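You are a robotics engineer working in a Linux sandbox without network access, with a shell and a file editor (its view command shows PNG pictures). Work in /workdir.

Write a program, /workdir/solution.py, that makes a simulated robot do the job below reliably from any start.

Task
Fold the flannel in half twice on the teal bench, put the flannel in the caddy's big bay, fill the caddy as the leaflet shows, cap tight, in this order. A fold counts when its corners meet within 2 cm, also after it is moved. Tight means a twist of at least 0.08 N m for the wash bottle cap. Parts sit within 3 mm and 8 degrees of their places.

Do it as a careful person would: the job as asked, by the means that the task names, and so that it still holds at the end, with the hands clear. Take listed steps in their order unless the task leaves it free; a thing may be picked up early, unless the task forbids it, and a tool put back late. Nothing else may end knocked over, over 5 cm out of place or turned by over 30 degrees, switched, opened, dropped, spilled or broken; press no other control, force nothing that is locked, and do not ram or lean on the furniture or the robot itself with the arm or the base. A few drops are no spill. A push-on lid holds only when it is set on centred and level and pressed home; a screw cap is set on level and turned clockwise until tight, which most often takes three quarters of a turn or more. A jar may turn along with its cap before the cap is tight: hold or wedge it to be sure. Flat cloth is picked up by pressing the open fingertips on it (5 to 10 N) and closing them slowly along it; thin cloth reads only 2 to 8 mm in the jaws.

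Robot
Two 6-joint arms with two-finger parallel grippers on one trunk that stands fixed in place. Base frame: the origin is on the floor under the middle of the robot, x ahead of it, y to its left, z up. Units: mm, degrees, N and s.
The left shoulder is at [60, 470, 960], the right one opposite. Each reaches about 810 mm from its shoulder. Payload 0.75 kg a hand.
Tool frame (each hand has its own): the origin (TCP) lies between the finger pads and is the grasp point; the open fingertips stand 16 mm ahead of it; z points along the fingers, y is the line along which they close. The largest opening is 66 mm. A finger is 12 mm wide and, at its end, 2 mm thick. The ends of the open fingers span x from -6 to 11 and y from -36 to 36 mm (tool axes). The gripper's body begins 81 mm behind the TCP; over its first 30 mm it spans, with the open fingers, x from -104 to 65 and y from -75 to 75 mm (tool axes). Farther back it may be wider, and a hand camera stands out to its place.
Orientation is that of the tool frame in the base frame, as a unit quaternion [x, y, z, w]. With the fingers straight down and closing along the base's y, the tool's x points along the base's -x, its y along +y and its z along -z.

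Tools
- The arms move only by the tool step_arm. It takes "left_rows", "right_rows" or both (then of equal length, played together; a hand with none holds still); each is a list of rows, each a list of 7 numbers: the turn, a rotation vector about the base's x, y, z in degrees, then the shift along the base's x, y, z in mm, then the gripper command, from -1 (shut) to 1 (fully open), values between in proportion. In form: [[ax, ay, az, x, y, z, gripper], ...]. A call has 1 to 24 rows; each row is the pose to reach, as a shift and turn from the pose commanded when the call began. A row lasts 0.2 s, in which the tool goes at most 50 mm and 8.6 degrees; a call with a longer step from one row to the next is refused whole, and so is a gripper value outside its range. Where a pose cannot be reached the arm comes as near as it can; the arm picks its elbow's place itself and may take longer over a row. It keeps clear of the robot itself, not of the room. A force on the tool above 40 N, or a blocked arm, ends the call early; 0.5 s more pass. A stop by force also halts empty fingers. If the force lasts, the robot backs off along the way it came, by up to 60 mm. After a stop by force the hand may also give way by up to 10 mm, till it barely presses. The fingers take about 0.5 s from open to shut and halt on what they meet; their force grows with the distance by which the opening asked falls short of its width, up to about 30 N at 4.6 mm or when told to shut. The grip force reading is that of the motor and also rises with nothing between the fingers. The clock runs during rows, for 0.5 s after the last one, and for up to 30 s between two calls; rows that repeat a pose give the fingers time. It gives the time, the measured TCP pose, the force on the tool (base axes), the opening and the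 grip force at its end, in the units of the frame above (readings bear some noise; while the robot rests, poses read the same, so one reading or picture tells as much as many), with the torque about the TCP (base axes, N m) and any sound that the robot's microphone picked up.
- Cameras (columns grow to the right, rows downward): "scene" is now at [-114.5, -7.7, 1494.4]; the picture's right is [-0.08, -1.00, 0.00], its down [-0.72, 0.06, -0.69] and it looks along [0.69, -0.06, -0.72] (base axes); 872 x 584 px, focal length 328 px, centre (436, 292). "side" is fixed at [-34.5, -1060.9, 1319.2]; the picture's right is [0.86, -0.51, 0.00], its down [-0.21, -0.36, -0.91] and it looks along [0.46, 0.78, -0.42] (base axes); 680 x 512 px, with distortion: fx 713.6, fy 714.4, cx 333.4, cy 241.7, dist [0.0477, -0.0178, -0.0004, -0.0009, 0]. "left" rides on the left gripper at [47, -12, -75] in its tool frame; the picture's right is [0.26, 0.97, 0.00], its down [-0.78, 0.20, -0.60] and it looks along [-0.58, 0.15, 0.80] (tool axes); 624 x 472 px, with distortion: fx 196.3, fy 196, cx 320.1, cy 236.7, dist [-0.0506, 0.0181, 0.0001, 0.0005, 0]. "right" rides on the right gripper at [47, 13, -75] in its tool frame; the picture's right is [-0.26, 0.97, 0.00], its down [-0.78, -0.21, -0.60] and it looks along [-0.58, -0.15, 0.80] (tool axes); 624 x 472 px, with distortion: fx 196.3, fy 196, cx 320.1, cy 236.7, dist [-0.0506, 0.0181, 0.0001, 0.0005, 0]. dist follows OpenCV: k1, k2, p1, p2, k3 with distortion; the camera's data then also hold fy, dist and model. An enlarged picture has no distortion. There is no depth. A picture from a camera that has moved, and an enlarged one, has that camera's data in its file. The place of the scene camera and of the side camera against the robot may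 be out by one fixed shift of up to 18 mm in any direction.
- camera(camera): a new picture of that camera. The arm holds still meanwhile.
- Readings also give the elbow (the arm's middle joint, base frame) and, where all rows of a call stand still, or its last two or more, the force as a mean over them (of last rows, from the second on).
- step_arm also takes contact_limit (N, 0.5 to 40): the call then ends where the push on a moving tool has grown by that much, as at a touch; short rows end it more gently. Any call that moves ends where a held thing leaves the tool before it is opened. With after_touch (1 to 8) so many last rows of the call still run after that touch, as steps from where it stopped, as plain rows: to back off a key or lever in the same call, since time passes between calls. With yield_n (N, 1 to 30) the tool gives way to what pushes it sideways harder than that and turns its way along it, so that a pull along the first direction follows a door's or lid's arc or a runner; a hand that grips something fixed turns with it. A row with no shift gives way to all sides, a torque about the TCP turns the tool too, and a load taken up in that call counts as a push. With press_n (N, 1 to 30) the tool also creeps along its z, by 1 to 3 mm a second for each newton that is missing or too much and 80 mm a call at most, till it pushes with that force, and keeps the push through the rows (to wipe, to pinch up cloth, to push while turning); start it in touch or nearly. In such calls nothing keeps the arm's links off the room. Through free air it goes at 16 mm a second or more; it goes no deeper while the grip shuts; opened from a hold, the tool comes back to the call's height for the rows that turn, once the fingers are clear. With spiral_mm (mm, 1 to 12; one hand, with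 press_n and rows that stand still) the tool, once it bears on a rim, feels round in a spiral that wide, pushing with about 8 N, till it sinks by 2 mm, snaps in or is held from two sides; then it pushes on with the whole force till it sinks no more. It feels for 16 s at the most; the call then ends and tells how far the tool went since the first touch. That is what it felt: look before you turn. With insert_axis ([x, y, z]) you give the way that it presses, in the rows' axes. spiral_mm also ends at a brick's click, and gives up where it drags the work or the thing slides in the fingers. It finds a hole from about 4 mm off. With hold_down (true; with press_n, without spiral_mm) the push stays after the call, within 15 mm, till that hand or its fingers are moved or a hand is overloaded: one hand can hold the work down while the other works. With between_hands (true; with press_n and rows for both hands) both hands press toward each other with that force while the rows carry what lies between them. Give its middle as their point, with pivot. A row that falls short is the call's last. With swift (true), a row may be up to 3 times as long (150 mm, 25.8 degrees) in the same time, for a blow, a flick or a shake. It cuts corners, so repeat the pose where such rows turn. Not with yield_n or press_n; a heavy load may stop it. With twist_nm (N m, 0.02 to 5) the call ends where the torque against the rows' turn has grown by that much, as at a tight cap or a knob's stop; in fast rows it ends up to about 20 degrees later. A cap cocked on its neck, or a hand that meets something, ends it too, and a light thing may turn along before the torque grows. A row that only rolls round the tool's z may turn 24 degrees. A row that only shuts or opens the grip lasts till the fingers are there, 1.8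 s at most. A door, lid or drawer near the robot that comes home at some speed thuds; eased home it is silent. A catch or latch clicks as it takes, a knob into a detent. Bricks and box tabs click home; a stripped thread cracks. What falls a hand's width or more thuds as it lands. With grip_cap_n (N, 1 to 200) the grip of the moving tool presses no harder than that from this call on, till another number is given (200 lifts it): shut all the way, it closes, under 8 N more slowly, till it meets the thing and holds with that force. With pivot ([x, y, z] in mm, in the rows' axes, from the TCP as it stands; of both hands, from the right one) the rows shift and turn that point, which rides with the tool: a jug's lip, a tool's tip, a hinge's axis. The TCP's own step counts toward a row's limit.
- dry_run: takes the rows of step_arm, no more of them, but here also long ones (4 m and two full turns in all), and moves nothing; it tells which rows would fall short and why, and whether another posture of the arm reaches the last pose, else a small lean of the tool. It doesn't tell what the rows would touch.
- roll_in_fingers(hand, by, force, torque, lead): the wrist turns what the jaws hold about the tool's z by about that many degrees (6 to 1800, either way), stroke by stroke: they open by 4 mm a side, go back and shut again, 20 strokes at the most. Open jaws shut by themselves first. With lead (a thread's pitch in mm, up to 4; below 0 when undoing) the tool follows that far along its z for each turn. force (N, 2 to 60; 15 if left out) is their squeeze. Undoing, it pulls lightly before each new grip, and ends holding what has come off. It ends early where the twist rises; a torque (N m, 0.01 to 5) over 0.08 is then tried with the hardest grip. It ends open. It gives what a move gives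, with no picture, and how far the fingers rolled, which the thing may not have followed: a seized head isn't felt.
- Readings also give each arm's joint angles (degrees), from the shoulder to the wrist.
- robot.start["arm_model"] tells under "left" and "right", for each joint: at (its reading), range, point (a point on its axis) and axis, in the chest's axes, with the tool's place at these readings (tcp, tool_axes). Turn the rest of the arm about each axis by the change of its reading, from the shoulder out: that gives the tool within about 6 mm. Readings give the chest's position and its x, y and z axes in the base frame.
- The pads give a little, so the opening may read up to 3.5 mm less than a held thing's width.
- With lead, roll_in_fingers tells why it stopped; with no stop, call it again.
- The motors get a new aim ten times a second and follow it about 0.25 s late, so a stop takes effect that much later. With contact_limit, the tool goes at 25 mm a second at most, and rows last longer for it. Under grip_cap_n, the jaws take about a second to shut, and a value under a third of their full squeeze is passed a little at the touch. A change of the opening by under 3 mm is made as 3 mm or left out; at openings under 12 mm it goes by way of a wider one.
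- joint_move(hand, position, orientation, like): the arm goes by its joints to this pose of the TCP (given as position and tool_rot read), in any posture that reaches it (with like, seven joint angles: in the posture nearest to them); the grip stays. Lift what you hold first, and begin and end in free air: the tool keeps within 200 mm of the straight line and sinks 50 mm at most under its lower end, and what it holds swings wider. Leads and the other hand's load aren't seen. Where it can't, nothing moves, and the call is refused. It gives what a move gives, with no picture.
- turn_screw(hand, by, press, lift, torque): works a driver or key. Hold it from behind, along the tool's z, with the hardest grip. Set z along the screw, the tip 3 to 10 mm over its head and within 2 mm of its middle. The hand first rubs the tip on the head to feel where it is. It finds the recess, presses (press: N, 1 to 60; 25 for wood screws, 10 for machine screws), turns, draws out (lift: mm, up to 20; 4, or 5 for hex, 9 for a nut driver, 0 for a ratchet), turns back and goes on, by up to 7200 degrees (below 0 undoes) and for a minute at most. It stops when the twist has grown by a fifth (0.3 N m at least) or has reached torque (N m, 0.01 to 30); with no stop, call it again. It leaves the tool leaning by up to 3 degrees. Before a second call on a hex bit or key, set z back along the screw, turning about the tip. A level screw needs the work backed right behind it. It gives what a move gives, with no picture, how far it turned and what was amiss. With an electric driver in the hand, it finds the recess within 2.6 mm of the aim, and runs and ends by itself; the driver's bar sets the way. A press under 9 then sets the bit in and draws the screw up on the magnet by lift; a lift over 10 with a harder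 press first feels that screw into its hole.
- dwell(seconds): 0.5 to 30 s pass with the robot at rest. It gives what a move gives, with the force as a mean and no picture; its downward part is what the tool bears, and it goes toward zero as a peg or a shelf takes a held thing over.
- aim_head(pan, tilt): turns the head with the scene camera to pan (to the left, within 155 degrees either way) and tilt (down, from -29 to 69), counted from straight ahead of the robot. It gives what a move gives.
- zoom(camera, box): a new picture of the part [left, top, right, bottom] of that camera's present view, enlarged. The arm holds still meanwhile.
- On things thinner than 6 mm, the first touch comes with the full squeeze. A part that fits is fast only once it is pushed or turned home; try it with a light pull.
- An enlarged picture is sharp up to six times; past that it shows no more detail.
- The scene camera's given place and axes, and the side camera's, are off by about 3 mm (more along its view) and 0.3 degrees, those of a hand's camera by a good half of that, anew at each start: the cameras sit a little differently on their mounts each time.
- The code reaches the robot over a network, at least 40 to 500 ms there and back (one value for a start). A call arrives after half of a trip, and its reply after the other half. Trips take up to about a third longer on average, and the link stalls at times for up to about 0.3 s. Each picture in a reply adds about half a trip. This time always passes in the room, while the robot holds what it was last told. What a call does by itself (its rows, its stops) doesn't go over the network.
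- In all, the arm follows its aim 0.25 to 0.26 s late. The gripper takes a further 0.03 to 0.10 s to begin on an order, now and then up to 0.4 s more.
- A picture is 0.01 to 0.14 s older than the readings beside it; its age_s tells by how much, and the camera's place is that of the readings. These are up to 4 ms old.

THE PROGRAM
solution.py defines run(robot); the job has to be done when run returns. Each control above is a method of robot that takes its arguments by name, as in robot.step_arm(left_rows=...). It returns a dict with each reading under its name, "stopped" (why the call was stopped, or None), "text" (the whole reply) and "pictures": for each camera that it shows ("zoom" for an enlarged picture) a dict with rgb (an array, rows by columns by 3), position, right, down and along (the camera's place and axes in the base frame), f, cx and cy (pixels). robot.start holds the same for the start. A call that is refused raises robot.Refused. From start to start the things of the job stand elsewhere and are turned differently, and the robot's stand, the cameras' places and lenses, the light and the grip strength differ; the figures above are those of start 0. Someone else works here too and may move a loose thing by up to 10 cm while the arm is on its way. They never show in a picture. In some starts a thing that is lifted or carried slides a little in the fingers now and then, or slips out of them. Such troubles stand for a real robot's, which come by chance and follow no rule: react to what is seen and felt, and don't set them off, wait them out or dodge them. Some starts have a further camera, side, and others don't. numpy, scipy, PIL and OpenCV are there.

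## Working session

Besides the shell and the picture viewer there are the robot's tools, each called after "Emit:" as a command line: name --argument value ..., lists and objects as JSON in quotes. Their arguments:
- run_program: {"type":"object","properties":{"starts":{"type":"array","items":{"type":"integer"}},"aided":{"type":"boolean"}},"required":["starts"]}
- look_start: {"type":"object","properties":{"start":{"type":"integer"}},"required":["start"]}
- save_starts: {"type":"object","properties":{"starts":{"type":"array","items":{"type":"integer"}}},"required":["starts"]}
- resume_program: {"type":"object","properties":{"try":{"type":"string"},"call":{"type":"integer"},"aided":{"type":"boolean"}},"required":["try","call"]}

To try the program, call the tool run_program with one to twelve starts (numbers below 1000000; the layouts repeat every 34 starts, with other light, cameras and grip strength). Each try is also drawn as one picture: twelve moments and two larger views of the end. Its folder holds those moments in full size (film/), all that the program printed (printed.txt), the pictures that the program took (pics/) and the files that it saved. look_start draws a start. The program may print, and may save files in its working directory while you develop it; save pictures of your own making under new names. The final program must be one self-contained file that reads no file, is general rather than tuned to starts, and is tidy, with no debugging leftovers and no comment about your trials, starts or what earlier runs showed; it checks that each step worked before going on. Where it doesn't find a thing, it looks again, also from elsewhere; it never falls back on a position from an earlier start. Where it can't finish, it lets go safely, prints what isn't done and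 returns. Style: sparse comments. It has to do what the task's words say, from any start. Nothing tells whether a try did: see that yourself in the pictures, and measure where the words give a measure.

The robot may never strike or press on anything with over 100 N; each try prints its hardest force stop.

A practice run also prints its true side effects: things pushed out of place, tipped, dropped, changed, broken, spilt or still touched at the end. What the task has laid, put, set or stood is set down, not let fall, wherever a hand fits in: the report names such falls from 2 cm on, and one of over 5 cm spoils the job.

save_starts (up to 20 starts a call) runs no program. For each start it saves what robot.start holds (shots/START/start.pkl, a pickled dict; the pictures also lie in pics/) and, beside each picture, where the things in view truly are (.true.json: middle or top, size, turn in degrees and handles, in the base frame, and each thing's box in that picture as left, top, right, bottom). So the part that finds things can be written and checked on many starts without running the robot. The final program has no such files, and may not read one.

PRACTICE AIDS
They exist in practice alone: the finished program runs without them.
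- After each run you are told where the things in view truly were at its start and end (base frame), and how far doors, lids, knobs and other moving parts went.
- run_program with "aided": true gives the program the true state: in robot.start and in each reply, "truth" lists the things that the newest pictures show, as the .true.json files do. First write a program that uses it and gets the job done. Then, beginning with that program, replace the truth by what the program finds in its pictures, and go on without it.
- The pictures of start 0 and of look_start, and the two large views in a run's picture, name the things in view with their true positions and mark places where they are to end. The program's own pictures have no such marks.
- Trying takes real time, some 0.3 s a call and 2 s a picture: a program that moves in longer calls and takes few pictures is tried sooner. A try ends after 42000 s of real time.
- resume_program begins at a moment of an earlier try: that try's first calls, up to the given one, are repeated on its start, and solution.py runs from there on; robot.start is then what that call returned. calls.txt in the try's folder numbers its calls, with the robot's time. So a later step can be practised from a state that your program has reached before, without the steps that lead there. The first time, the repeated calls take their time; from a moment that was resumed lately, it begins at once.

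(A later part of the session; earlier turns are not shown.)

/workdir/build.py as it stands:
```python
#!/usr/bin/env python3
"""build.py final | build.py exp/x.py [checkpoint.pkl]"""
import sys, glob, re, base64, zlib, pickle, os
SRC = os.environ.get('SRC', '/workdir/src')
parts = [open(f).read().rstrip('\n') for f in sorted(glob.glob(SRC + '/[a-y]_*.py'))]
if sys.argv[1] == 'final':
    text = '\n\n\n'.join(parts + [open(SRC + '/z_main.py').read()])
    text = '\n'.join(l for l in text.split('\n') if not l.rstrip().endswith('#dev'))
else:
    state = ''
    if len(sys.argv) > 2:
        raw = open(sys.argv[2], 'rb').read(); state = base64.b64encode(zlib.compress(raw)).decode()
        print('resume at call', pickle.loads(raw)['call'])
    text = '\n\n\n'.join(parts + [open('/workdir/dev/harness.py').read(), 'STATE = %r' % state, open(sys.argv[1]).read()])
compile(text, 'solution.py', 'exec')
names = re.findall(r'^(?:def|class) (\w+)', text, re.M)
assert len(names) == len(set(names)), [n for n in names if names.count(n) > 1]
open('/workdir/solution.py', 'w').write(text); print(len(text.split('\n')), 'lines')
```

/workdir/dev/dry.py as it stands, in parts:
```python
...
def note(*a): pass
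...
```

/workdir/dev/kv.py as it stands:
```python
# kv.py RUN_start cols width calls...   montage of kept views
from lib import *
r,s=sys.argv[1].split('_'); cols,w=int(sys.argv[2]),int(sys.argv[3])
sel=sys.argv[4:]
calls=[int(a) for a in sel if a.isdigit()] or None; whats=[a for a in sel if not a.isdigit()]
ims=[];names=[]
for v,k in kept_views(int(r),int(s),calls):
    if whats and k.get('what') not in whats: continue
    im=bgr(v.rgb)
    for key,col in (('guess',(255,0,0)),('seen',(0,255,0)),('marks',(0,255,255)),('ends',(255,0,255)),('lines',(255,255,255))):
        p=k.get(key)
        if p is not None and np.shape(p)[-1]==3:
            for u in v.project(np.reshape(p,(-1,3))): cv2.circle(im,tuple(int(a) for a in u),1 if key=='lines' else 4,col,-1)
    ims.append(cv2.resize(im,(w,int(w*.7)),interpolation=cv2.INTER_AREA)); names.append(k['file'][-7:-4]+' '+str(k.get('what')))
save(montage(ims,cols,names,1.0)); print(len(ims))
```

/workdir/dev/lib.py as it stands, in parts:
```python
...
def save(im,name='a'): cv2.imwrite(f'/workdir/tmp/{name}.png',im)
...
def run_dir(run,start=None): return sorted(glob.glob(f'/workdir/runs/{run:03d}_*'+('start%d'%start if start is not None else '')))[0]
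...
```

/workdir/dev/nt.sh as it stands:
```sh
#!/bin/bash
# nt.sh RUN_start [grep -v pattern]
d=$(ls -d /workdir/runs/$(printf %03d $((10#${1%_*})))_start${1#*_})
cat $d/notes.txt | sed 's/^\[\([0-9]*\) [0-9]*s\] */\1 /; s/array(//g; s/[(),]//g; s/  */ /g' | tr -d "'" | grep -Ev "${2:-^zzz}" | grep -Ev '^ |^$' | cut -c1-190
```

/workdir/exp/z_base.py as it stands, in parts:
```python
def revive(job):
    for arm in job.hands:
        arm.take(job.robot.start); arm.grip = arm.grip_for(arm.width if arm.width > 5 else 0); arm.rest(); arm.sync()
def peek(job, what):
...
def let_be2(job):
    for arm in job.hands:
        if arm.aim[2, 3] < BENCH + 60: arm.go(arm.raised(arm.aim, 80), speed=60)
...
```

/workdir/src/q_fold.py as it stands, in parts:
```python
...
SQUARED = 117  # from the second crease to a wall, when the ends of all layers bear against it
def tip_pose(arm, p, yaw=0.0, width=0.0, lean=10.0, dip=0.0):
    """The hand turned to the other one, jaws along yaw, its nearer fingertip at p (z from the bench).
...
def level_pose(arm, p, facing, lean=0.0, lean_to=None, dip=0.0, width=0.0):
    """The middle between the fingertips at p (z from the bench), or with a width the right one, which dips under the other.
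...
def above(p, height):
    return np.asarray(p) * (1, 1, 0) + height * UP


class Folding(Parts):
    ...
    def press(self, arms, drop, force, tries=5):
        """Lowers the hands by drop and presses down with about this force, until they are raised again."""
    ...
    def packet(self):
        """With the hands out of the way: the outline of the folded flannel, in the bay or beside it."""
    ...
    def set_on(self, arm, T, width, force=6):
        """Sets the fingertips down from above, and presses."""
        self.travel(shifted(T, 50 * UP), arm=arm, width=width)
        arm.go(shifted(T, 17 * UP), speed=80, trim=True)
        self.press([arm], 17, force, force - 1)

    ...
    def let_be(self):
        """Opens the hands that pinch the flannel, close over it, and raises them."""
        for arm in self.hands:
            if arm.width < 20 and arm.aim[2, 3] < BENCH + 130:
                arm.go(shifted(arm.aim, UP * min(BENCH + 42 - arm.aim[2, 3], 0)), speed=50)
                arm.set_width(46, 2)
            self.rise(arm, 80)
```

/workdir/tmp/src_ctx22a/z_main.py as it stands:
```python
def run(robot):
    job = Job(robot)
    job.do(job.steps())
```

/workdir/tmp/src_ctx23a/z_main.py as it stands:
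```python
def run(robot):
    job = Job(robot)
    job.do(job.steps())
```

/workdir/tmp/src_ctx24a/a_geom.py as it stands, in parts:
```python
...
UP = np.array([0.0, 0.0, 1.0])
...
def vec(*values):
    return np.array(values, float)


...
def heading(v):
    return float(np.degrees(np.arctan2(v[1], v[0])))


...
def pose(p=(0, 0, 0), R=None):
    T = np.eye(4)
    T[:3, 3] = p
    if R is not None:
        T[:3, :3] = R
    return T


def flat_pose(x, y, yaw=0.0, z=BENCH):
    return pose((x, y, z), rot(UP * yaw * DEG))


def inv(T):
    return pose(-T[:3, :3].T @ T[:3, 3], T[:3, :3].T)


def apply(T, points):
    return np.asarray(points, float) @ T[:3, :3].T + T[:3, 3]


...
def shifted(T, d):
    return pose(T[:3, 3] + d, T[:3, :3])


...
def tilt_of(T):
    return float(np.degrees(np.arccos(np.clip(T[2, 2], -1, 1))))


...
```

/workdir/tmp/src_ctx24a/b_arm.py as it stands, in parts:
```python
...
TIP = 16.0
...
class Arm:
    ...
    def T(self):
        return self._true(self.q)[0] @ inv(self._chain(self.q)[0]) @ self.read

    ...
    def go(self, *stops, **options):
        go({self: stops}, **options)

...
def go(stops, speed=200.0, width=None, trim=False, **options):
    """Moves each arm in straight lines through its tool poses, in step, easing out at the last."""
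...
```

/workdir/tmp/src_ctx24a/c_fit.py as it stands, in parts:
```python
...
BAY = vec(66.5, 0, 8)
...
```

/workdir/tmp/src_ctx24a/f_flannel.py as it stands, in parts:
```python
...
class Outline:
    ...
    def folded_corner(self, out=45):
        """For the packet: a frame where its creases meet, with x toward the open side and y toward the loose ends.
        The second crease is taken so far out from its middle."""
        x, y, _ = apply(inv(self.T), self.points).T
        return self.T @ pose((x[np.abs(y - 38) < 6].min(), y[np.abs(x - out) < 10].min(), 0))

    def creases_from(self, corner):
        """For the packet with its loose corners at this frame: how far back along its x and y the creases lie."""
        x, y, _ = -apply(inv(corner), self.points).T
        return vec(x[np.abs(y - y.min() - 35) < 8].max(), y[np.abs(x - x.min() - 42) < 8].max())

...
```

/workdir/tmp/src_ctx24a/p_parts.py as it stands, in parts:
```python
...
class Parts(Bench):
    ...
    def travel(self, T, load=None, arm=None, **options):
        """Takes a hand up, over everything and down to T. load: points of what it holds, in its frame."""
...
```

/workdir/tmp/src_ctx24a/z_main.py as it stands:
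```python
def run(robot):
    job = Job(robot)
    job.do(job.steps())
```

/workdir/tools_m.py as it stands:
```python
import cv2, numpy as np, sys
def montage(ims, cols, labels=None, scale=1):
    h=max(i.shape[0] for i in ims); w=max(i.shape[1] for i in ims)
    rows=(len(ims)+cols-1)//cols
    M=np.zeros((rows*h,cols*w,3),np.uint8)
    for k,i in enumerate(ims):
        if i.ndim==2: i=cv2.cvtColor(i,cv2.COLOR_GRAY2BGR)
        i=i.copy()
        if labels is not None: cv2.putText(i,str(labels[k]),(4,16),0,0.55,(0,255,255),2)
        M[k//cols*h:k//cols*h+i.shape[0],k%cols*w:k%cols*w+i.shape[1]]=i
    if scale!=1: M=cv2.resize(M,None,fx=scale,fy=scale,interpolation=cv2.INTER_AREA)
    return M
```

Emit:
resume_program --try "184_start1035" --call 230 --aided true

```text
start 1035: the program ran to its end; ended at 620 s after 29 calls; force stops 0; side effects: none; picture: runs/200_start1035/film.png
truly, at the start (base frame, mm): flannel middle [414.0, 344.0, 741.0], its own corners [[254.0, 497.0, 741.0], [261.0, 195.0, 741.0], [565.0, 197.0, 741.0], [557.0, 499.0, 743.0]], 100% lying open; teal bench top [570.0, 130.0, 740.0], turned -90.0 degrees; caddy's big bay top [501.0, -20.0, 748.0], turned -90.0 degrees; velvet record brush middle [275.0, -199.0, 758.0], turned -90.0 degrees; record wash bottle middle [458.0, -365.0, 780.0], turned -154.0 degrees; record weight middle [426.0, -211.0, 758.0], turned -7.0 degrees; spindle adapter middle [407.0, -293.0, 749.0], turned -106.0 degrees; spindle adapter middle [500.0, -294.0, 749.0], turned 142.0 degrees; stylus brush middle [687.0, -267.0, 760.0], turned -93.0 degrees; wash bottle cap middle [323.0, -340.0, 749.0], turned 97.0 degrees; record care caddy middle [435.0, -20.0, 761.0], turned -90.0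 degrees; brush stand middle [545.0, -185.0, 749.0], turned 180.0 degrees
truly, at the end (base frame, mm): flannel middle [520.0, 13.0, 755.0], its own corners [[590.0, 73.0, 749.0], [581.0, 88.0, 770.0], [584.0, 76.0, 749.0], [572.0, 74.0, 749.0]], 26% lying open; teal bench top [570.0, 130.0, 740.0], turned -90.0 degrees; caddy's big bay top [502.0, -20.0, 748.0], turned -90.0 degrees; velvet record brush middle [275.0, -199.0, 758.0], turned -90.0 degrees; record wash bottle middle [458.0, -365.0, 780.0], turned -154.0 degrees; record weight middle [426.0, -211.0, 758.0], turned -7.0 degrees; spindle adapter middle [407.0, -293.0, 749.0], turned -106.0 degrees; spindle adapter middle [500.0, -294.0, 749.0], turned 142.0 degrees; stylus brush middle [687.0, -267.0, 760.0], turned -93.0 degrees; wash bottle cap middle [323.0, -340.0, 749.0], turned 97.0 degrees
```

```bash
cd /workdir/dev && ./nt.sh 200_1035 'settle|follow|TRUE'; python3 kv.py 200_1035 4 440 start,placed,on,t,hand,end
```

```text
34 packet [[-50.0 82.0] [-84.0 -61.0] [68.0 -102.0] [85.0 45.0]] [165.4 154.61] -12.60 45.00
35 PEEK start [[0 -84 2] [-14 -60 1] [-3 -52 1] [-2 -64 4]] top 34.00 max 32
38 press [right 10.9 push 6.0 f 2.5 [1.1 1. ]]
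39 press [right 10.7 push 9.5 f 6.4 [-3.8 -4. ]]
45 packet [[-61.0 90.0] [-51.0 -49.0] [102.0 -60.0] [83.0 97.0]] [157.41 167. ] 2.41 45.00
46 PEEK placed [[-1 -37 1] [-14 -13 1] [-5 -1 1] [-2 -12 4]] top 29.00 max 36
49 press [right 9.2 push 4.0 f 3.5 [3.9 6.9]]
50 PEEK on [[-1 -37 1] [-14 -13 1] [-5 -1 1] [-3 -11 3]] top 30.00 max 36
50 tips [[-27.78 -92.61 6.39] [-29.05 -26.97 13.2 ]] lean 59.66 [3.9 6.9 5.1]
52 PEEK t [[-1 -21 1] [-19 -3 1] [-8 -1 2] [-8 -1 16]] top 29.00 max 26
52 tips [[-27.91 -80.28 6.82] [-28.68 -31.18 13.84]] lean 59.35 [-4.2 -6.1 5.9]
54 PEEK t [[-4 -4 1] [-22 -3 1] [-10 -1 1] [-14 11 23]] top 29.00 max 28
54 tips [[-28.56 -66.08 7.35] [-29.07 -30.87 14.84]] lean 59.43 [-3.7 -7.4 6.3]
59 packet [[-70.0 94.0] [-42.0 -39.0] [102.0 -33.0] [94.0 110.0]] [171.8 144.9] 5.67 45.00
60 PEEK end [[-4 -4 1] [-22 -3 1] [-10 -1 1] [-13 11 22]] top 29.00 max 27
60 [147.91 135.1 ]
60 END wall 81.45 cpu 2.47Traceback (most recent call last):
  File "/workdir/dev/kv.py", line 15, in <module>
    save(montage(ims,cols,names,1.0)); print(len(ims))
         ~~~~~~~^^^^^^^^^^^^^^^^^^^^
  File "/workdir/tools_m.py", line 3, in montage
    h=max(i.shape[0] for i in ims); w=max(i.shape[1] for i in ims)
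ValueError: max() iterable argument is empty
```

View /workdir/tmp/a.png

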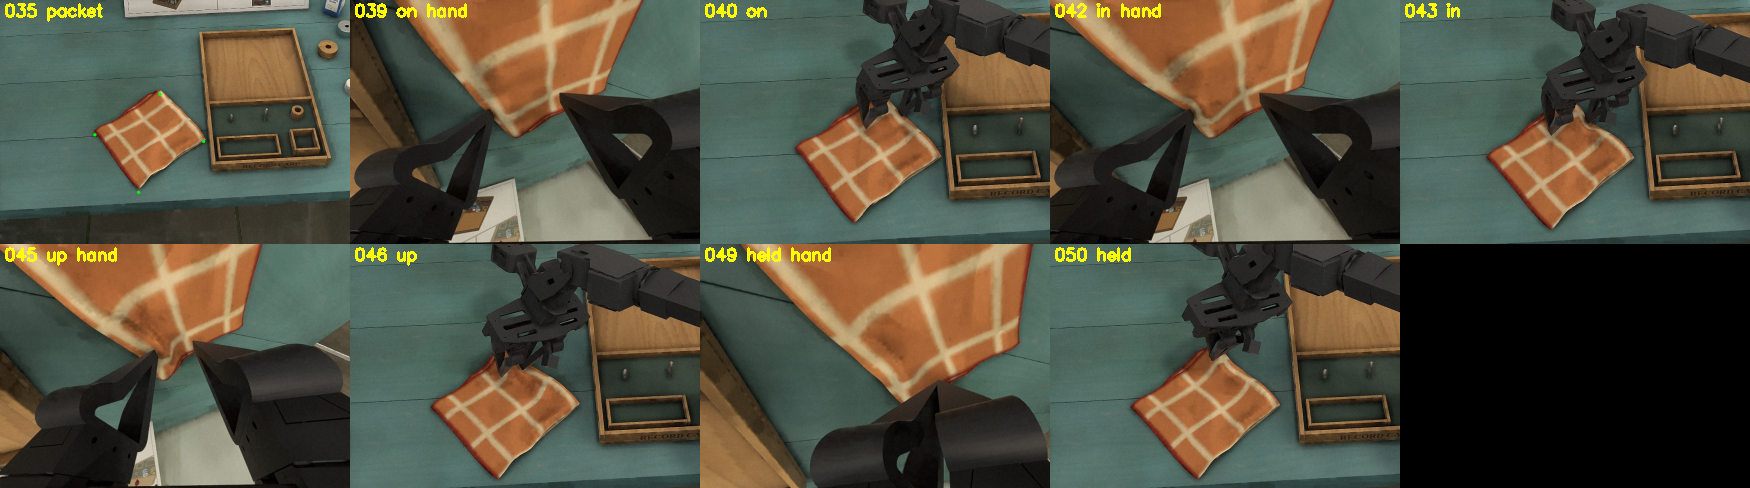

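```bash
cd /workdir/dev && cat kv.py | head -16; python3 kv.py 200_1035 3 560 46,50,52,54,55,60
```

```text
# kv.py RUN_start cols width calls...   montage of kept views
from lib import *
r,s=sys.argv[1].split('_'); cols,w=int(sys.argv[2]),int(sys.argv[3])
sel=sys.argv[4:]
calls=[int(a) for a in sel if a.isdigit()] or None; whats=[a for a in sel if not a.isdigit()]
ims=[];names=[]
for v,k in kept_views(int(r),int(s),calls):
    if whats and k.get('what') not in whats: continue
    im=bgr(v.rgb)
    for key,col in (('guess',(255,0,0)),('seen',(0,255,0)),('marks',(0,255,255)),('ends',(255,0,255)),('lines',(255,255,255))):
        p=k.get(key)
        if p is not None and np.shape(p)[-1]==3:
            for u in v.project(np.reshape(p,(-1,3))): cv2.circle(im,tuple(int(a) for a in u),1 if key=='lines' else 4,col,-1)
    ims.append(cv2.resize(im,(w,int(w*.7)),interpolation=cv2.INTER_AREA)); names.append(k['file'][-7:-4]+' '+str(k.get('what')))
save(montage(ims,cols,names,1.0)); print(len(ims))Traceback (most recent call last):
  File "/workdir/dev/kv.py", line 15, in <module>
    save(montage(ims,cols,names,1.0)); print(len(ims))
         ~~~~~~~^^^^^^^^^^^^^^^^^^^^
  File "/workdir/tools_m.py", line 3, in montage
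    h=max(i.shape[0] for i in ims); w=max(i.shape[1] for i in ims)
ValueError: max() iterable argument is empty
```

View /workdir/tmp/a.png

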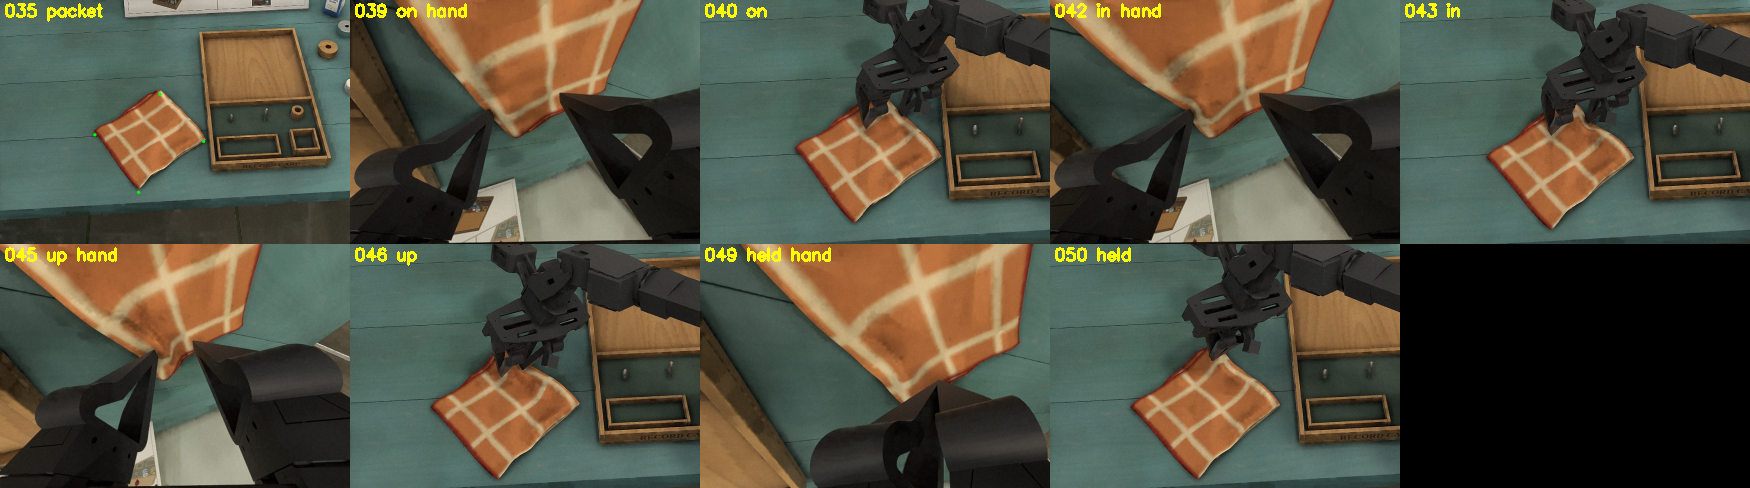

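```bash
cd /workdir/dev && python3 kv.py 200_1035 3 560 46 50 52 54 55 60
```

```text
6
```

View /workdir/tmp/a.png

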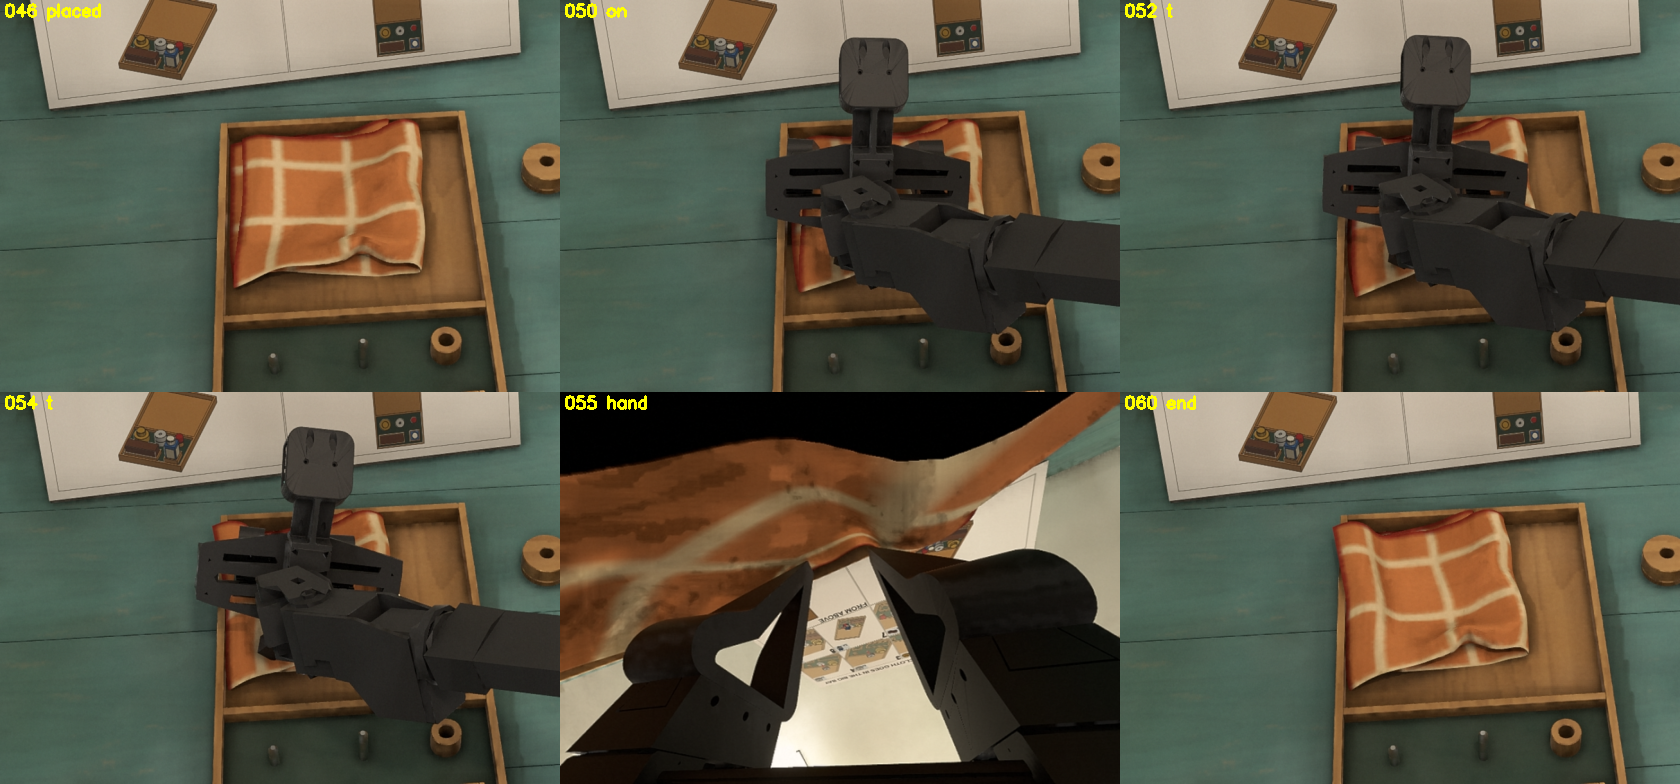

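```bash
cd /workdir/dev && cat > zp.py <<'F'
# zp.py cols width n RUN_start.. : crops about the packet from the scene zooms of final-build runs (from fold 2 on, n each)
from lib import *
cols,w,n=map(int,sys.argv[1:4]); ims=[];names=[]
for a in sys.argv[4:]:
    r,s=map(int,a.split('_')); d=run_dir(r,s); k=0
    for f in sorted(glob.glob(d+'/pics/*_zoom.png')):
        j=json.load(open(f[:-4]+'.json'))
        if j['position'][2]<1400: continue
        im=cv2.imread(f); x=im.astype(float); m=((x[...,2]>1.55*x[...,1])&(x[...,2]>110)).astype(np.uint8)
        m=cv2.morphologyEx(cv2.morphologyEx(m,cv2.MORPH_CLOSE,np.ones((15,15))),cv2.MORPH_OPEN,np.ones((25,25)))
        c,l,st,ce=cv2.connectedComponentsWithStats(m)
        if c<2: continue
        i=1+st[1:,4].argmax()
        if int(os.path.basename(f)[:3])<135 or k>=n: continue
        h=int(im.shape[1]*.2); im=cv2.getRectSubPix(im,(2*h,int(1.6*h)),tuple(ce[i]))
        ims.append(cv2.resize(im,(w,int(w*.8)),interpolation=cv2.INTER_AREA)); names.append('%d:%s'%(s,os.path.basename(f)[:3])); k+=1
    while len(ims)%cols: ims.append(0*ims[0]); names.append('')
save(montage(ims,cols,names,1.0))
F
python3 zp.py 7 270 7 184_1035 184_1042 184_1038
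```

```text
(no output)
```

View /workdir/tmp/a.png

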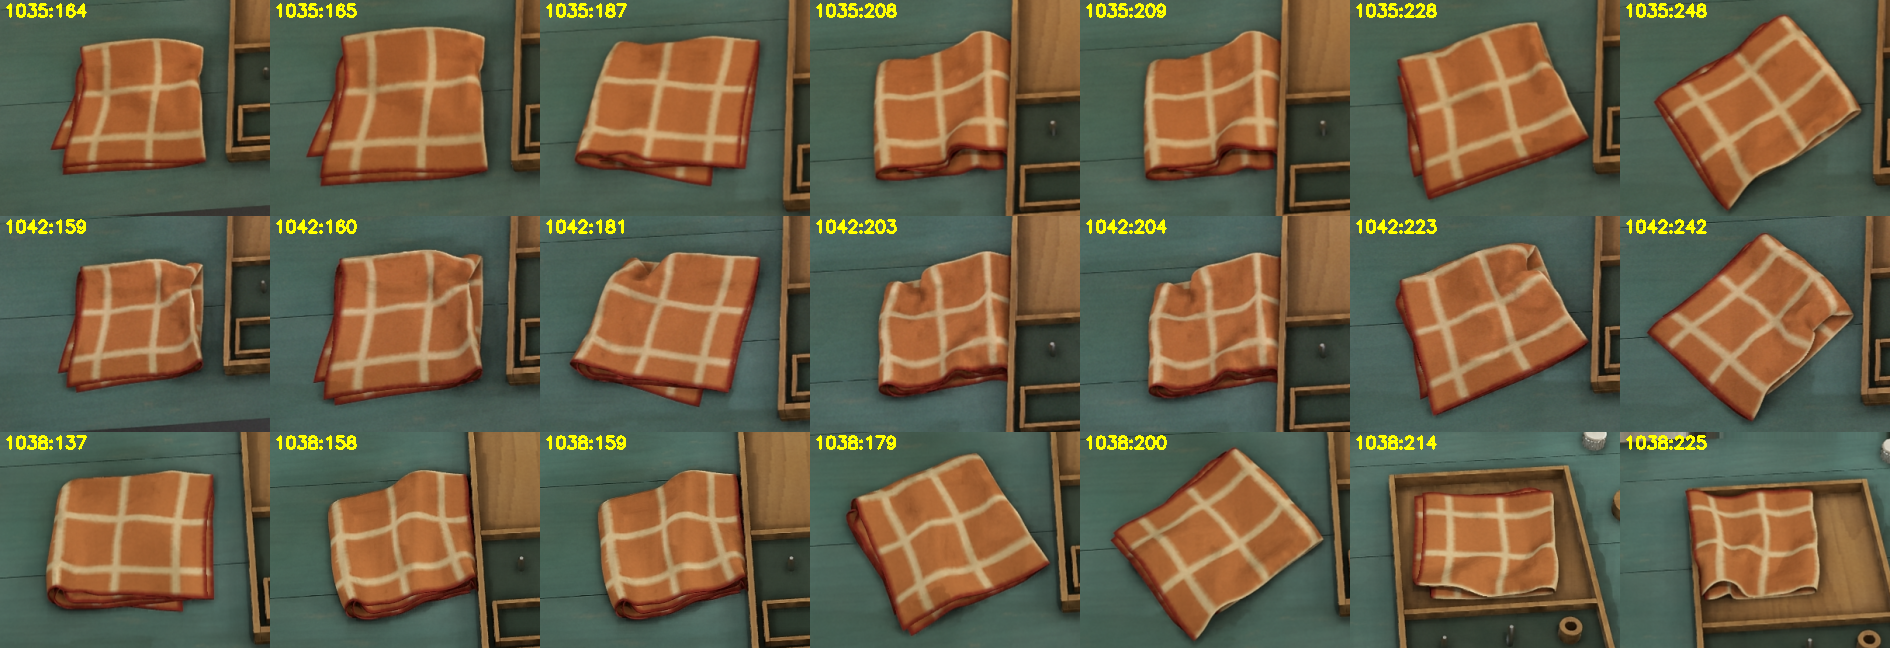

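```bash
cd /workdir && cat >> exp/z_base.py <<'F'
def guarded2(job, outline, row=42, at=(-26, -23), first=(20, 44), lift=9, log=True):
    left, right = job.hands
    corner = job.bay @ pose((92, 97, 0))
    start = outline.folded_corner()
    free = apply(inv(start), outline.points)[:, 1].max() + 14
    hold = lambda T: level_pose(right, above(apply(T, (78, row, 0)), BAY[2] + 3), heading(T[:3, 1]) - 6, 20)
    def way(stops, tag):
        right.go(*[hold(corner @ flat_pose(-x, -y, turn, 0)) for x, y, turn in stops], speed=40)
        if log: peek(job, tag)
    job.set_on(right, hold(start), 66)
    way(((172, free, 0), (132, free, -2), (146, free, -1), (146, free - first[0], 0)), 'placed')
    job.set_on(left, tip_pose(left, above(apply(corner, (*at, 0)), BAY[2] + 3), yaw=20, lean=35), 0, 2)
    note('guard tip', 180 - tilt_of(left.T), apply(inv(corner) @ left.T, (4, 0, TIP)) - (0, 0, BAY[2]))
    way(((146, free - first[1], 1),), 'ruck')
    left.go(shifted(left.aim, lift * UP), speed=40)
    note('guard tip', apply(inv(corner) @ left.T, (4, 0, TIP)) - (0, 0, BAY[2]))
    if log: peek(job, 'lifted')
    way(((146, 111, 2),), 'deep')
    way(((146, 132, 0), (128, 132, -2), (137, SQUARED, 1)), 'last')
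    job.let_be2()
F
cat > dev/vg.sh <<'F'
#!/bin/bash
# vg.sh CK 'ARGS' ['first lines']
cd /workdir
cat > /tmp/x.py <<G
def experiment(job):
    revive(job)
    outline = job.packet(); peek(job, 'start')
    corner = job.bay @ pose((92, 97, 0))
    $3
    guarded2(job, outline, $2)
    job.let_be(); outline = job.packet(); peek(job, 'end'); note(outline.creases_from(corner))
G
cat exp/z_base.py /tmp/x.py > exp/z1.py; ./build.py exp/z1.py runs/$1
F
chmod +x dev/vg.sh; dev/vg.sh 185_start1035/ck_cal.pkl ''
```

```text
resume at call 31
2421 lines
```

Emit:
resume_program --try "184_start1035" --call 230 --aided true

```text
start 1035: the program ran to its end; ended at 629 s after 33 calls; force stops 0; side effects: none; picture: runs/201_start1035/film.png
truly, at the start (base frame, mm): flannel middle [414.0, 344.0, 741.0], its own corners [[254.0, 497.0, 741.0], [261.0, 195.0, 741.0], [565.0, 197.0, 741.0], [557.0, 499.0, 743.0]], 100% lying open; teal bench top [570.0, 130.0, 740.0], turned -90.0 degrees; caddy's big bay top [501.0, -20.0, 748.0], turned -90.0 degrees; velvet record brush middle [275.0, -199.0, 758.0], turned -90.0 degrees; record wash bottle middle [458.0, -365.0, 780.0], turned -154.0 degrees; record weight middle [426.0, -211.0, 758.0], turned -7.0 degrees; spindle adapter middle [407.0, -293.0, 749.0], turned -106.0 degrees; spindle adapter middle [500.0, -294.0, 749.0], turned 142.0 degrees; stylus brush middle [687.0, -267.0, 760.0], turned -93.0 degrees; wash bottle cap middle [323.0, -340.0, 749.0], turned 97.0 degrees; record care caddy middle [435.0, -20.0, 761.0], turned -90.0 degrees; brush stand middle [545.0, -185.0, 749.0], turned 180.0 degrees
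truly, at the end (base frame, mm): flannel middle [522.0, 16.0, 758.0], its own corners [[593.0, 47.0, 749.0], [593.0, 71.0, 750.0], [591.0, 76.0, 749.0], [583.0, 67.0, 749.0]], 23% lying open; teal bench top [570.0, 130.0, 740.0], turned -90.0 degrees; caddy's big bay top [502.0, -20.0, 748.0], turned -90.0 degrees; velvet record brush middle [275.0, -199.0, 758.0], turned -90.0 degrees; record wash bottle middle [458.0, -365.0, 780.0], turned -154.0 degrees; record weight middle [426.0, -211.0, 758.0], turned -7.0 degrees; spindle adapter middle [407.0, -293.0, 749.0], turned -106.0 degrees; spindle adapter middle [500.0, -294.0, 749.0], turned 142.0 degrees; stylus brush middle [687.0, -267.0, 760.0], turned -93.0 degrees; wash bottle cap middle [323.0, -340.0, 749.0], turned 97.0 degrees
```

```bash
cd /workdir/dev && ./nt.sh 201_1035 'settle|follow|TRUE'; python3 kv.py 201_1035 3 520 placed ruck lifted deep last end
```

```text
34 packet [[-50.0 82.0] [-84.0 -61.0] [68.0 -102.0] [85.0 45.0]] [165.4 154.61] -12.60 45.00
35 PEEK start [[0 -84 2] [-14 -60 1] [-3 -52 1] [-2 -64 4]] top 34.00 max 32
38 press [right 10.3 push 6.0 f 4.1 [-4.5 -3.6]]
39 press [right 10.3 push 7.9 f 4.8 [-1.1 -0.7]]
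40 press [right 10.2 push 9.1 f 6.2 [-1.3 -2.4]]
42 PEEK placed [[-1 -40 1] [-12 -15 1] [-3 -4 1] [-1 -16 3]] top 29.00 max 36
45 press [left 10.7 push 2.0 f 1.5 [-9.2 6.2]]
45 guard tip 34.91 [-26.25 -22.15 6.12]
47 PEEK ruck [[-1 -38 1] [-11 -14 1] [-2 -4 3] [-1 -14 2]] top 34.00 max 34
48 guard tip [-24.08 -24.11 19.92]
49 PEEK lifted [[-1 -38 1] [-12 -13 1] [-2 -2 1] [-1 -12 2]] top 33.00 max 36
51 PEEK deep [[0 -36 1] [-12 -13 1] [-1 -4 1] [0 -13 3]] top 35.00 max 32
53 PEEK last [[-1 -30 1] [-12 -10 1] [-4 -1 1] [-1 -7 2]] top 33.00 max 29
63 packet [[-46.0 98.0] [-51.0 -20.0] [99.0 -35.0] [94.0 89.0]] [161.35 134.78] -2.58 45.00
64 PEEK end [[-1 -30 1] [-11 -10 1] [-3 -1 1] [-1 -6 2]] top 31.00 max 29
64 [137.91 134.12]
64 END wall 193.36 cpu 1.86
6
```

View /workdir/tmp/a.png

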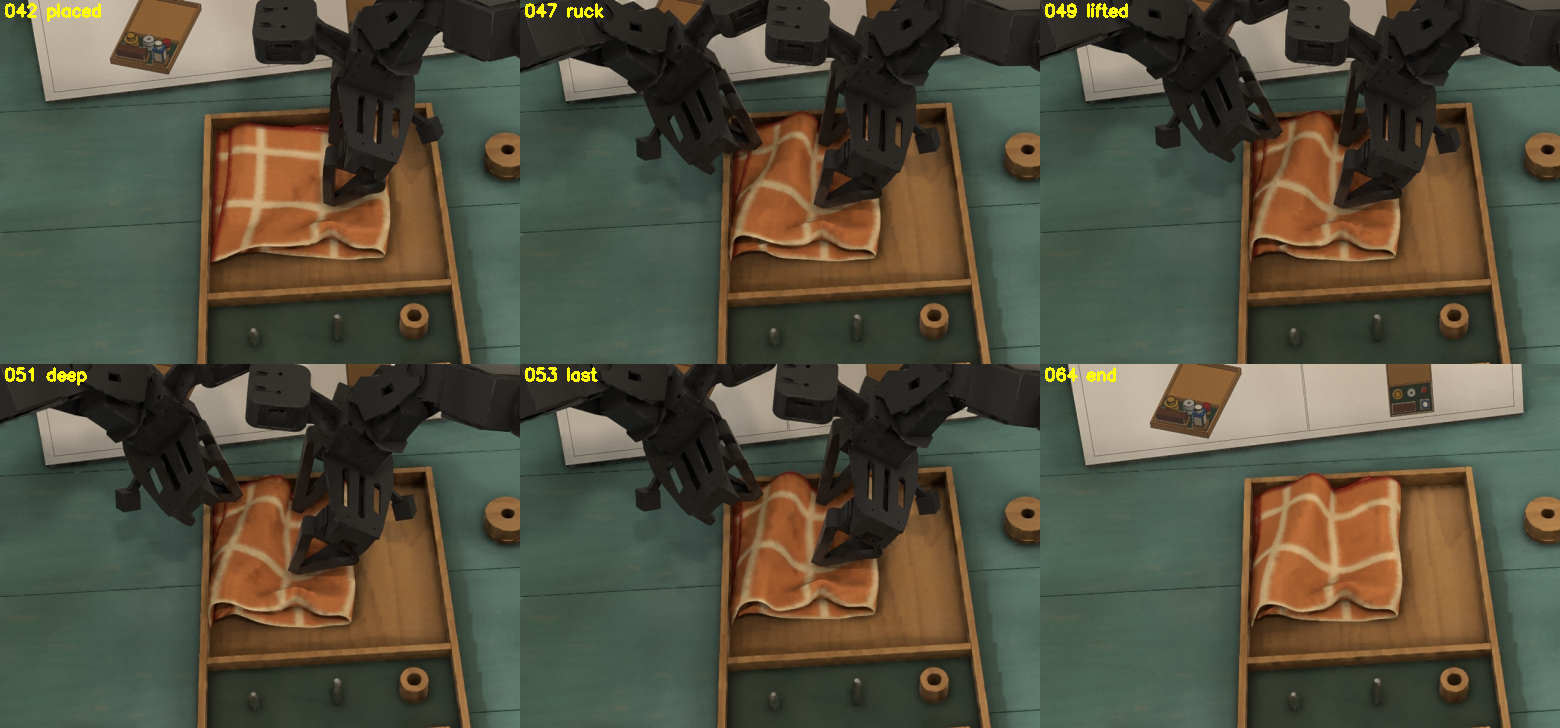

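```bash
cd /workdir && cat >> exp/z_base.py <<'F'
def guarded2(job, outline, row=42, at=(-40, -20), first=(20, 44), log=True):
    left, right = job.hands
    corner = job.bay @ pose((92, 97, 0))
    start = outline.folded_corner()
    free = apply(inv(start), outline.points)[:, 1].max() + 14
    hold = lambda T: level_pose(right, above(apply(T, (78, row, 0)), BAY[2] + 3), heading(T[:3, 1]) - 6, 20)
    def way(stops, tag):
        right.go(*[hold(corner @ flat_pose(-x, -y, turn, 0)) for x, y, turn in stops], speed=40)
        if log: peek(job, tag)
    job.set_on(right, hold(start), 66)
    way(((168, free, 0), (168, free - first[0], 0)), 'placed')
    job.set_on(left, tip_pose(left, above(apply(corner, (*at, 0)), BAY[2] + 3), yaw=20, lean=35), 0, 2)
    note('guard tip', 180 - tilt_of(left.T), apply(inv(corner) @ left.T, (4, 0, TIP)) - (0, 0, BAY[2]))
    way(((168, free - first[1], 0),), 'ruck')
    left.go(shifted(left.aim, vec(0, 20, 50)), speed=40)
    way(((168, free - 8, 0),), 'lifted')
    way(((168, 111, 2),), 'deep')
    way(((160, 132, 0), (128, 132, -2), (137, SQUARED, 1)), 'last')
    job.let_be2()
F
dev/vg.sh 185_start1035/ck_cal.pkl ''
```

```text
resume at call 31Traceback (most recent call last):
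  File "/workdir/./build.py", line 17, in <module>
    assert len(names) == len(set(names)), [n for n in names if names.count(n) > 1]
           ^^^^^^^^^^^^^^^^^^^^^^^^^^^^^
AssertionError: ['guarded2', 'guarded2']
```

Emit:
resume_program --try "184_start1035" --call 230 --aided true

```text
start 1035: the program ran to its end; ended at 628 s after 33 calls; force stops 0; side effects: none; picture: runs/202_start1035/film.png
truly, at the start (base frame, mm): flannel middle [414.0, 344.0, 741.0], its own corners [[254.0, 497.0, 741.0], [261.0, 195.0, 741.0], [565.0, 197.0, 741.0], [557.0, 499.0, 743.0]], 100% lying open; teal bench top [570.0, 130.0, 740.0], turned -90.0 degrees; caddy's big bay top [501.0, -20.0, 748.0], turned -90.0 degrees; velvet record brush middle [275.0, -199.0, 758.0], turned -90.0 degrees; record wash bottle middle [458.0, -365.0, 780.0], turned -154.0 degrees; record weight middle [426.0, -211.0, 758.0], turned -7.0 degrees; spindle adapter middle [407.0, -293.0, 749.0], turned -106.0 degrees; spindle adapter middle [500.0, -294.0, 749.0], turned 142.0 degrees; stylus brush middle [687.0, -267.0, 760.0], turned -93.0 degrees; wash bottle cap middle [323.0, -340.0, 749.0], turned 97.0 degrees; record care caddy middle [435.0, -20.0, 761.0], turned -90.0 degrees; brush stand middle [545.0, -185.0, 749.0], turned 180.0 degrees
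truly, at the end (base frame, mm): flannel middle [523.0, 16.0, 758.0], its own corners [[593.0, 45.0, 749.0], [591.0, 72.0, 751.0], [592.0, 76.0, 749.0], [584.0, 67.0, 749.0]], 24% lying open; teal bench top [570.0, 130.0, 740.0], turned -90.0 degrees; caddy's big bay top [502.0, -20.0, 748.0], turned -90.0 degrees; velvet record brush middle [275.0, -199.0, 758.0], turned -90.0 degrees; record wash bottle middle [458.0, -365.0, 780.0], turned -154.0 degrees; record weight middle [426.0, -211.0, 758.0], turned -7.0 degrees; spindle adapter middle [407.0, -293.0, 749.0], turned -106.0 degrees; spindle adapter middle [500.0, -294.0, 749.0], turned 142.0 degrees; stylus brush middle [687.0, -267.0, 760.0], turned -93.0 degrees; wash bottle cap middle [323.0, -340.0, 749.0], turned 97.0 degrees
```

```bash
cd /workdir/dev && ./nt.sh 202_1035 'settle|follow|TRUE|press'; python3 kv.py 202_1035 6 310 placed ruck lifted deep last end
```

```text
34 packet [[-50.0 82.0] [-84.0 -61.0] [68.0 -102.0] [85.0 45.0]] [165.4 154.61] -12.60 45.00
35 PEEK start [[0 -84 2] [-14 -60 1] [-3 -52 1] [-2 -64 4]] top 34.00 max 32
42 PEEK placed [[-1 -40 1] [-11 -14 1] [-1 -4 1] [-1 -16 3]] top 29.00 max 36
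45 guard tip 34.70 [-25.75 -22. 6.4 ]
47 PEEK ruck [[-1 -39 1] [-10 -15 1] [-1 -5 3] [-1 -14 3]] top 34.00 max 34
48 guard tip [-25.1 -22.99 17.87]
49 PEEK lifted [[-1 -39 1] [-11 -13 1] [-1 -2 1] [-1 -12 3]] top 33.00 max 37
51 PEEK deep [[-1 -38 1] [-11 -13 1] [-1 -3 1] [-1 -12 3]] top 36.00 max 35
53 PEEK last [[-1 -33 1] [-11 -10 1] [-3 -1 1] [-1 -9 2]] top 32.00 max 32
63 packet [[-42.0 98.0] [-50.0 -19.0] [99.0 -38.0] [89.0 95.0]] [160.17 135.67] -2.16 45.00
64 PEEK end [[-1 -32 1] [-10 -10 1] [-2 -1 1] [-3 -5 3]] top 31.00 max 31
64 [130.91 134.12]
64 END wall 173.07 cpu 1.90
6
```

View /workdir/tmp/a.png

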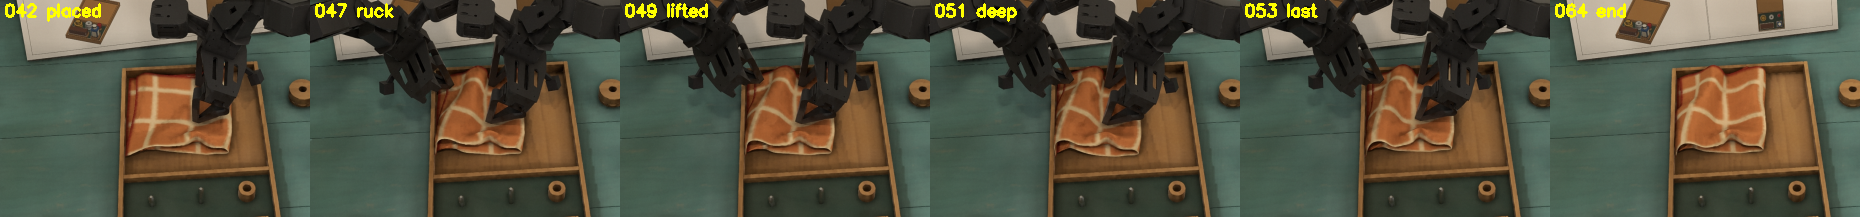

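```bash
cd /workdir && sed -i '0,/^def guarded2/s//def guarded1/' exp/z_base.py && dev/vg.sh 185_start1035/ck_cal.pkl ''
```

```text
resume at call 31
2440 lines
```

Emit:
resume_program --try "184_start1035" --call 230 --aided true

```text
start 1035: the program ran to its end; ended at 628 s after 32 calls; force stops 0; side effects: none; picture: runs/203_start1035/film.png
truly, at the start (base frame, mm): flannel middle [414.0, 344.0, 741.0], its own corners [[254.0, 497.0, 741.0], [261.0, 195.0, 741.0], [565.0, 197.0, 741.0], [557.0, 499.0, 743.0]], 100% lying open; teal bench top [570.0, 130.0, 740.0], turned -90.0 degrees; caddy's big bay top [501.0, -20.0, 748.0], turned -90.0 degrees; velvet record brush middle [275.0, -199.0, 758.0], turned -90.0 degrees; record wash bottle middle [458.0, -365.0, 780.0], turned -154.0 degrees; record weight middle [426.0, -211.0, 758.0], turned -7.0 degrees; spindle adapter middle [407.0, -293.0, 749.0], turned -106.0 degrees; spindle adapter middle [500.0, -294.0, 749.0], turned 142.0 degrees; stylus brush middle [687.0, -267.0, 760.0], turned -93.0 degrees; wash bottle cap middle [323.0, -340.0, 749.0], turned 97.0 degrees; record care caddy middle [435.0, -20.0, 761.0], turned -90.0 degrees; brush stand middle [545.0, -185.0, 749.0], turned 180.0 degrees
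truly, at the end (base frame, mm): flannel middle [523.0, 16.0, 757.0], its own corners [[593.0, 60.0, 749.0], [593.0, 76.0, 754.0], [592.0, 76.0, 749.0], [583.0, 74.0, 749.0]], 24% lying open; teal bench top [570.0, 130.0, 740.0], turned -90.0 degrees; caddy's big bay top [502.0, -20.0, 748.0], turned -90.0 degrees; velvet record brush middle [275.0, -199.0, 758.0], turned -90.0 degrees; record wash bottle middle [458.0, -365.0, 780.0], turned -154.0 degrees; record weight middle [426.0, -211.0, 758.0], turned -7.0 degrees; spindle adapter middle [407.0, -293.0, 749.0], turned -106.0 degrees; spindle adapter middle [500.0, -294.0, 749.0], turned 142.0 degrees; stylus brush middle [687.0, -267.0, 760.0], turned -93.0 degrees; wash bottle cap middle [323.0, -340.0, 749.0], turned 97.0 degrees
```

```bash
cd /workdir/dev && ./nt.sh 203_1035 'settle|follow|TRUE|press'; python3 kv.py 203_1035 6 310 placed ruck lifted deep last end
```

```text
34 packet [[-50.0 82.0] [-84.0 -61.0] [68.0 -102.0] [85.0 45.0]] [165.4 154.61] -12.60 45.00
35 PEEK start [[0 -84 2] [-14 -60 1] [-3 -52 1] [-2 -64 4]] top 34.00 max 32
41 PEEK placed [[-11 -36 1] [-31 -16 1] [-22 -6 1] [-19 -17 4]] top 29.00 max 32
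44 guard tip 34.82 [-40.84 -18.88 5.54]
46 PEEK ruck [[-8 -34 4] [-28 -14 1] [-19 -4 1] [-16 -16 2]] top 32.00 max 32
49 PEEK lifted [[-16 -35 1] [-37 -17 1] [-25 -14 1] [-23 -23 4]] top 29.00 max 28
51 PEEK deep [[-11 -20 2] [-33 -3 1] [-24 -1 1] [-23 -1 7]] top 34.00 max 28
53 PEEK last [[0 -17 1] [-10 -2 1] [-1 -1 1] [0 -1 6]] top 31.00 max 18
62 packet [[-47.0 97.0] [-49.0 -21.0] [100.0 -39.0] [105.0 93.0]] [158.68 138.03] -3.01 45.00
63 PEEK end [[-1 -17 1] [-11 -3 1] [-2 -1 1] [-1 -1 6]] top 30.00 max 17
63 [136.91 123.1 ]
63 END wall 201.48 cpu 1.86
6
```

View /workdir/tmp/a.png

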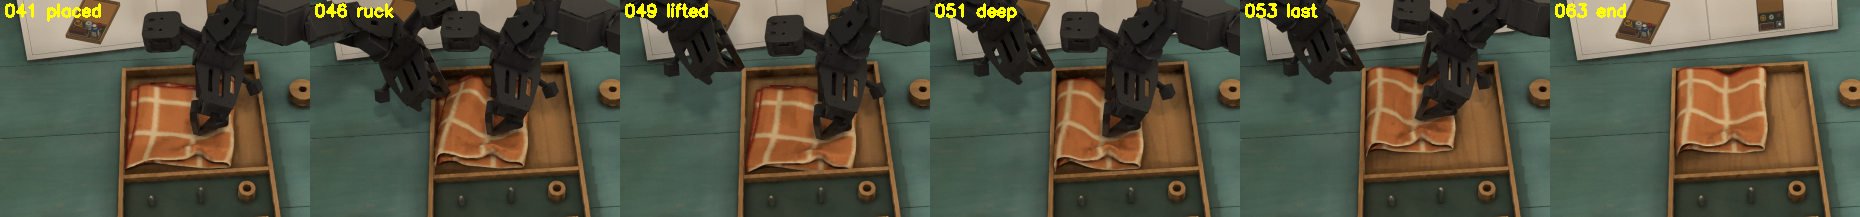

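```bash
cd /workdir && sed -i 's/^def guarded2/def guarded1b/' exp/z_base.py && cat >> exp/z_base.py <<'F'
def guarded2(job, outline, row=42, at=(-24, -18), first=36, log=True):
    left, right = job.hands
    corner = job.bay @ pose((92, 97, 0))
    start = outline.folded_corner()
    free = apply(inv(start), outline.points)[:, 1].max() + 14
    note('free', free)
    hold = lambda T: level_pose(right, above(apply(T, (78, row, 0)), BAY[2] + 3), heading(T[:3, 1]) - 6, 20)
    def way(stops, tag):
        right.go(*[hold(corner @ flat_pose(-x, -y, turn, 0)) for x, y, turn in stops], speed=40)
        if log: peek(job, tag)
    def pat():
        G = tip_pose(left, above(apply(corner, (*at, 0)), BAY[2] + 3), yaw=20, lean=35)
        job.travel(shifted(G, vec(0, 12, 42)), arm=left, width=0)
        left.go(shifted(G, vec(0, 8, 22)), shifted(G, 12 * UP), speed=50, trim=True)
        job.press([left], 12, 2, 1)
        note('guard tip', 180 - tilt_of(left.T), apply(inv(corner) @ left.T, (4, 0, TIP)) - (0, 0, BAY[2]))
        left.go(shifted(left.aim, vec(0, 8, 40)), speed=60)
        if log: peek(job, 'lifted')
    job.set_on(right, hold(start), 66)
    way(((172, free, 0), (132, free, -2), (146, free, -1), (146, free - first, 1)), 'placed')
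    pat()
    way(((146, 111, 2),), 'deep')
    way(((146, 132, 0), (128, 132, -2), (137, SQUARED, 1)), 'last')
    pat()
    job.let_be2()
F
dev/vg.sh 185_start1035/ck_cal.pkl ''
```

```text
resume at call 31
2465 lines
```

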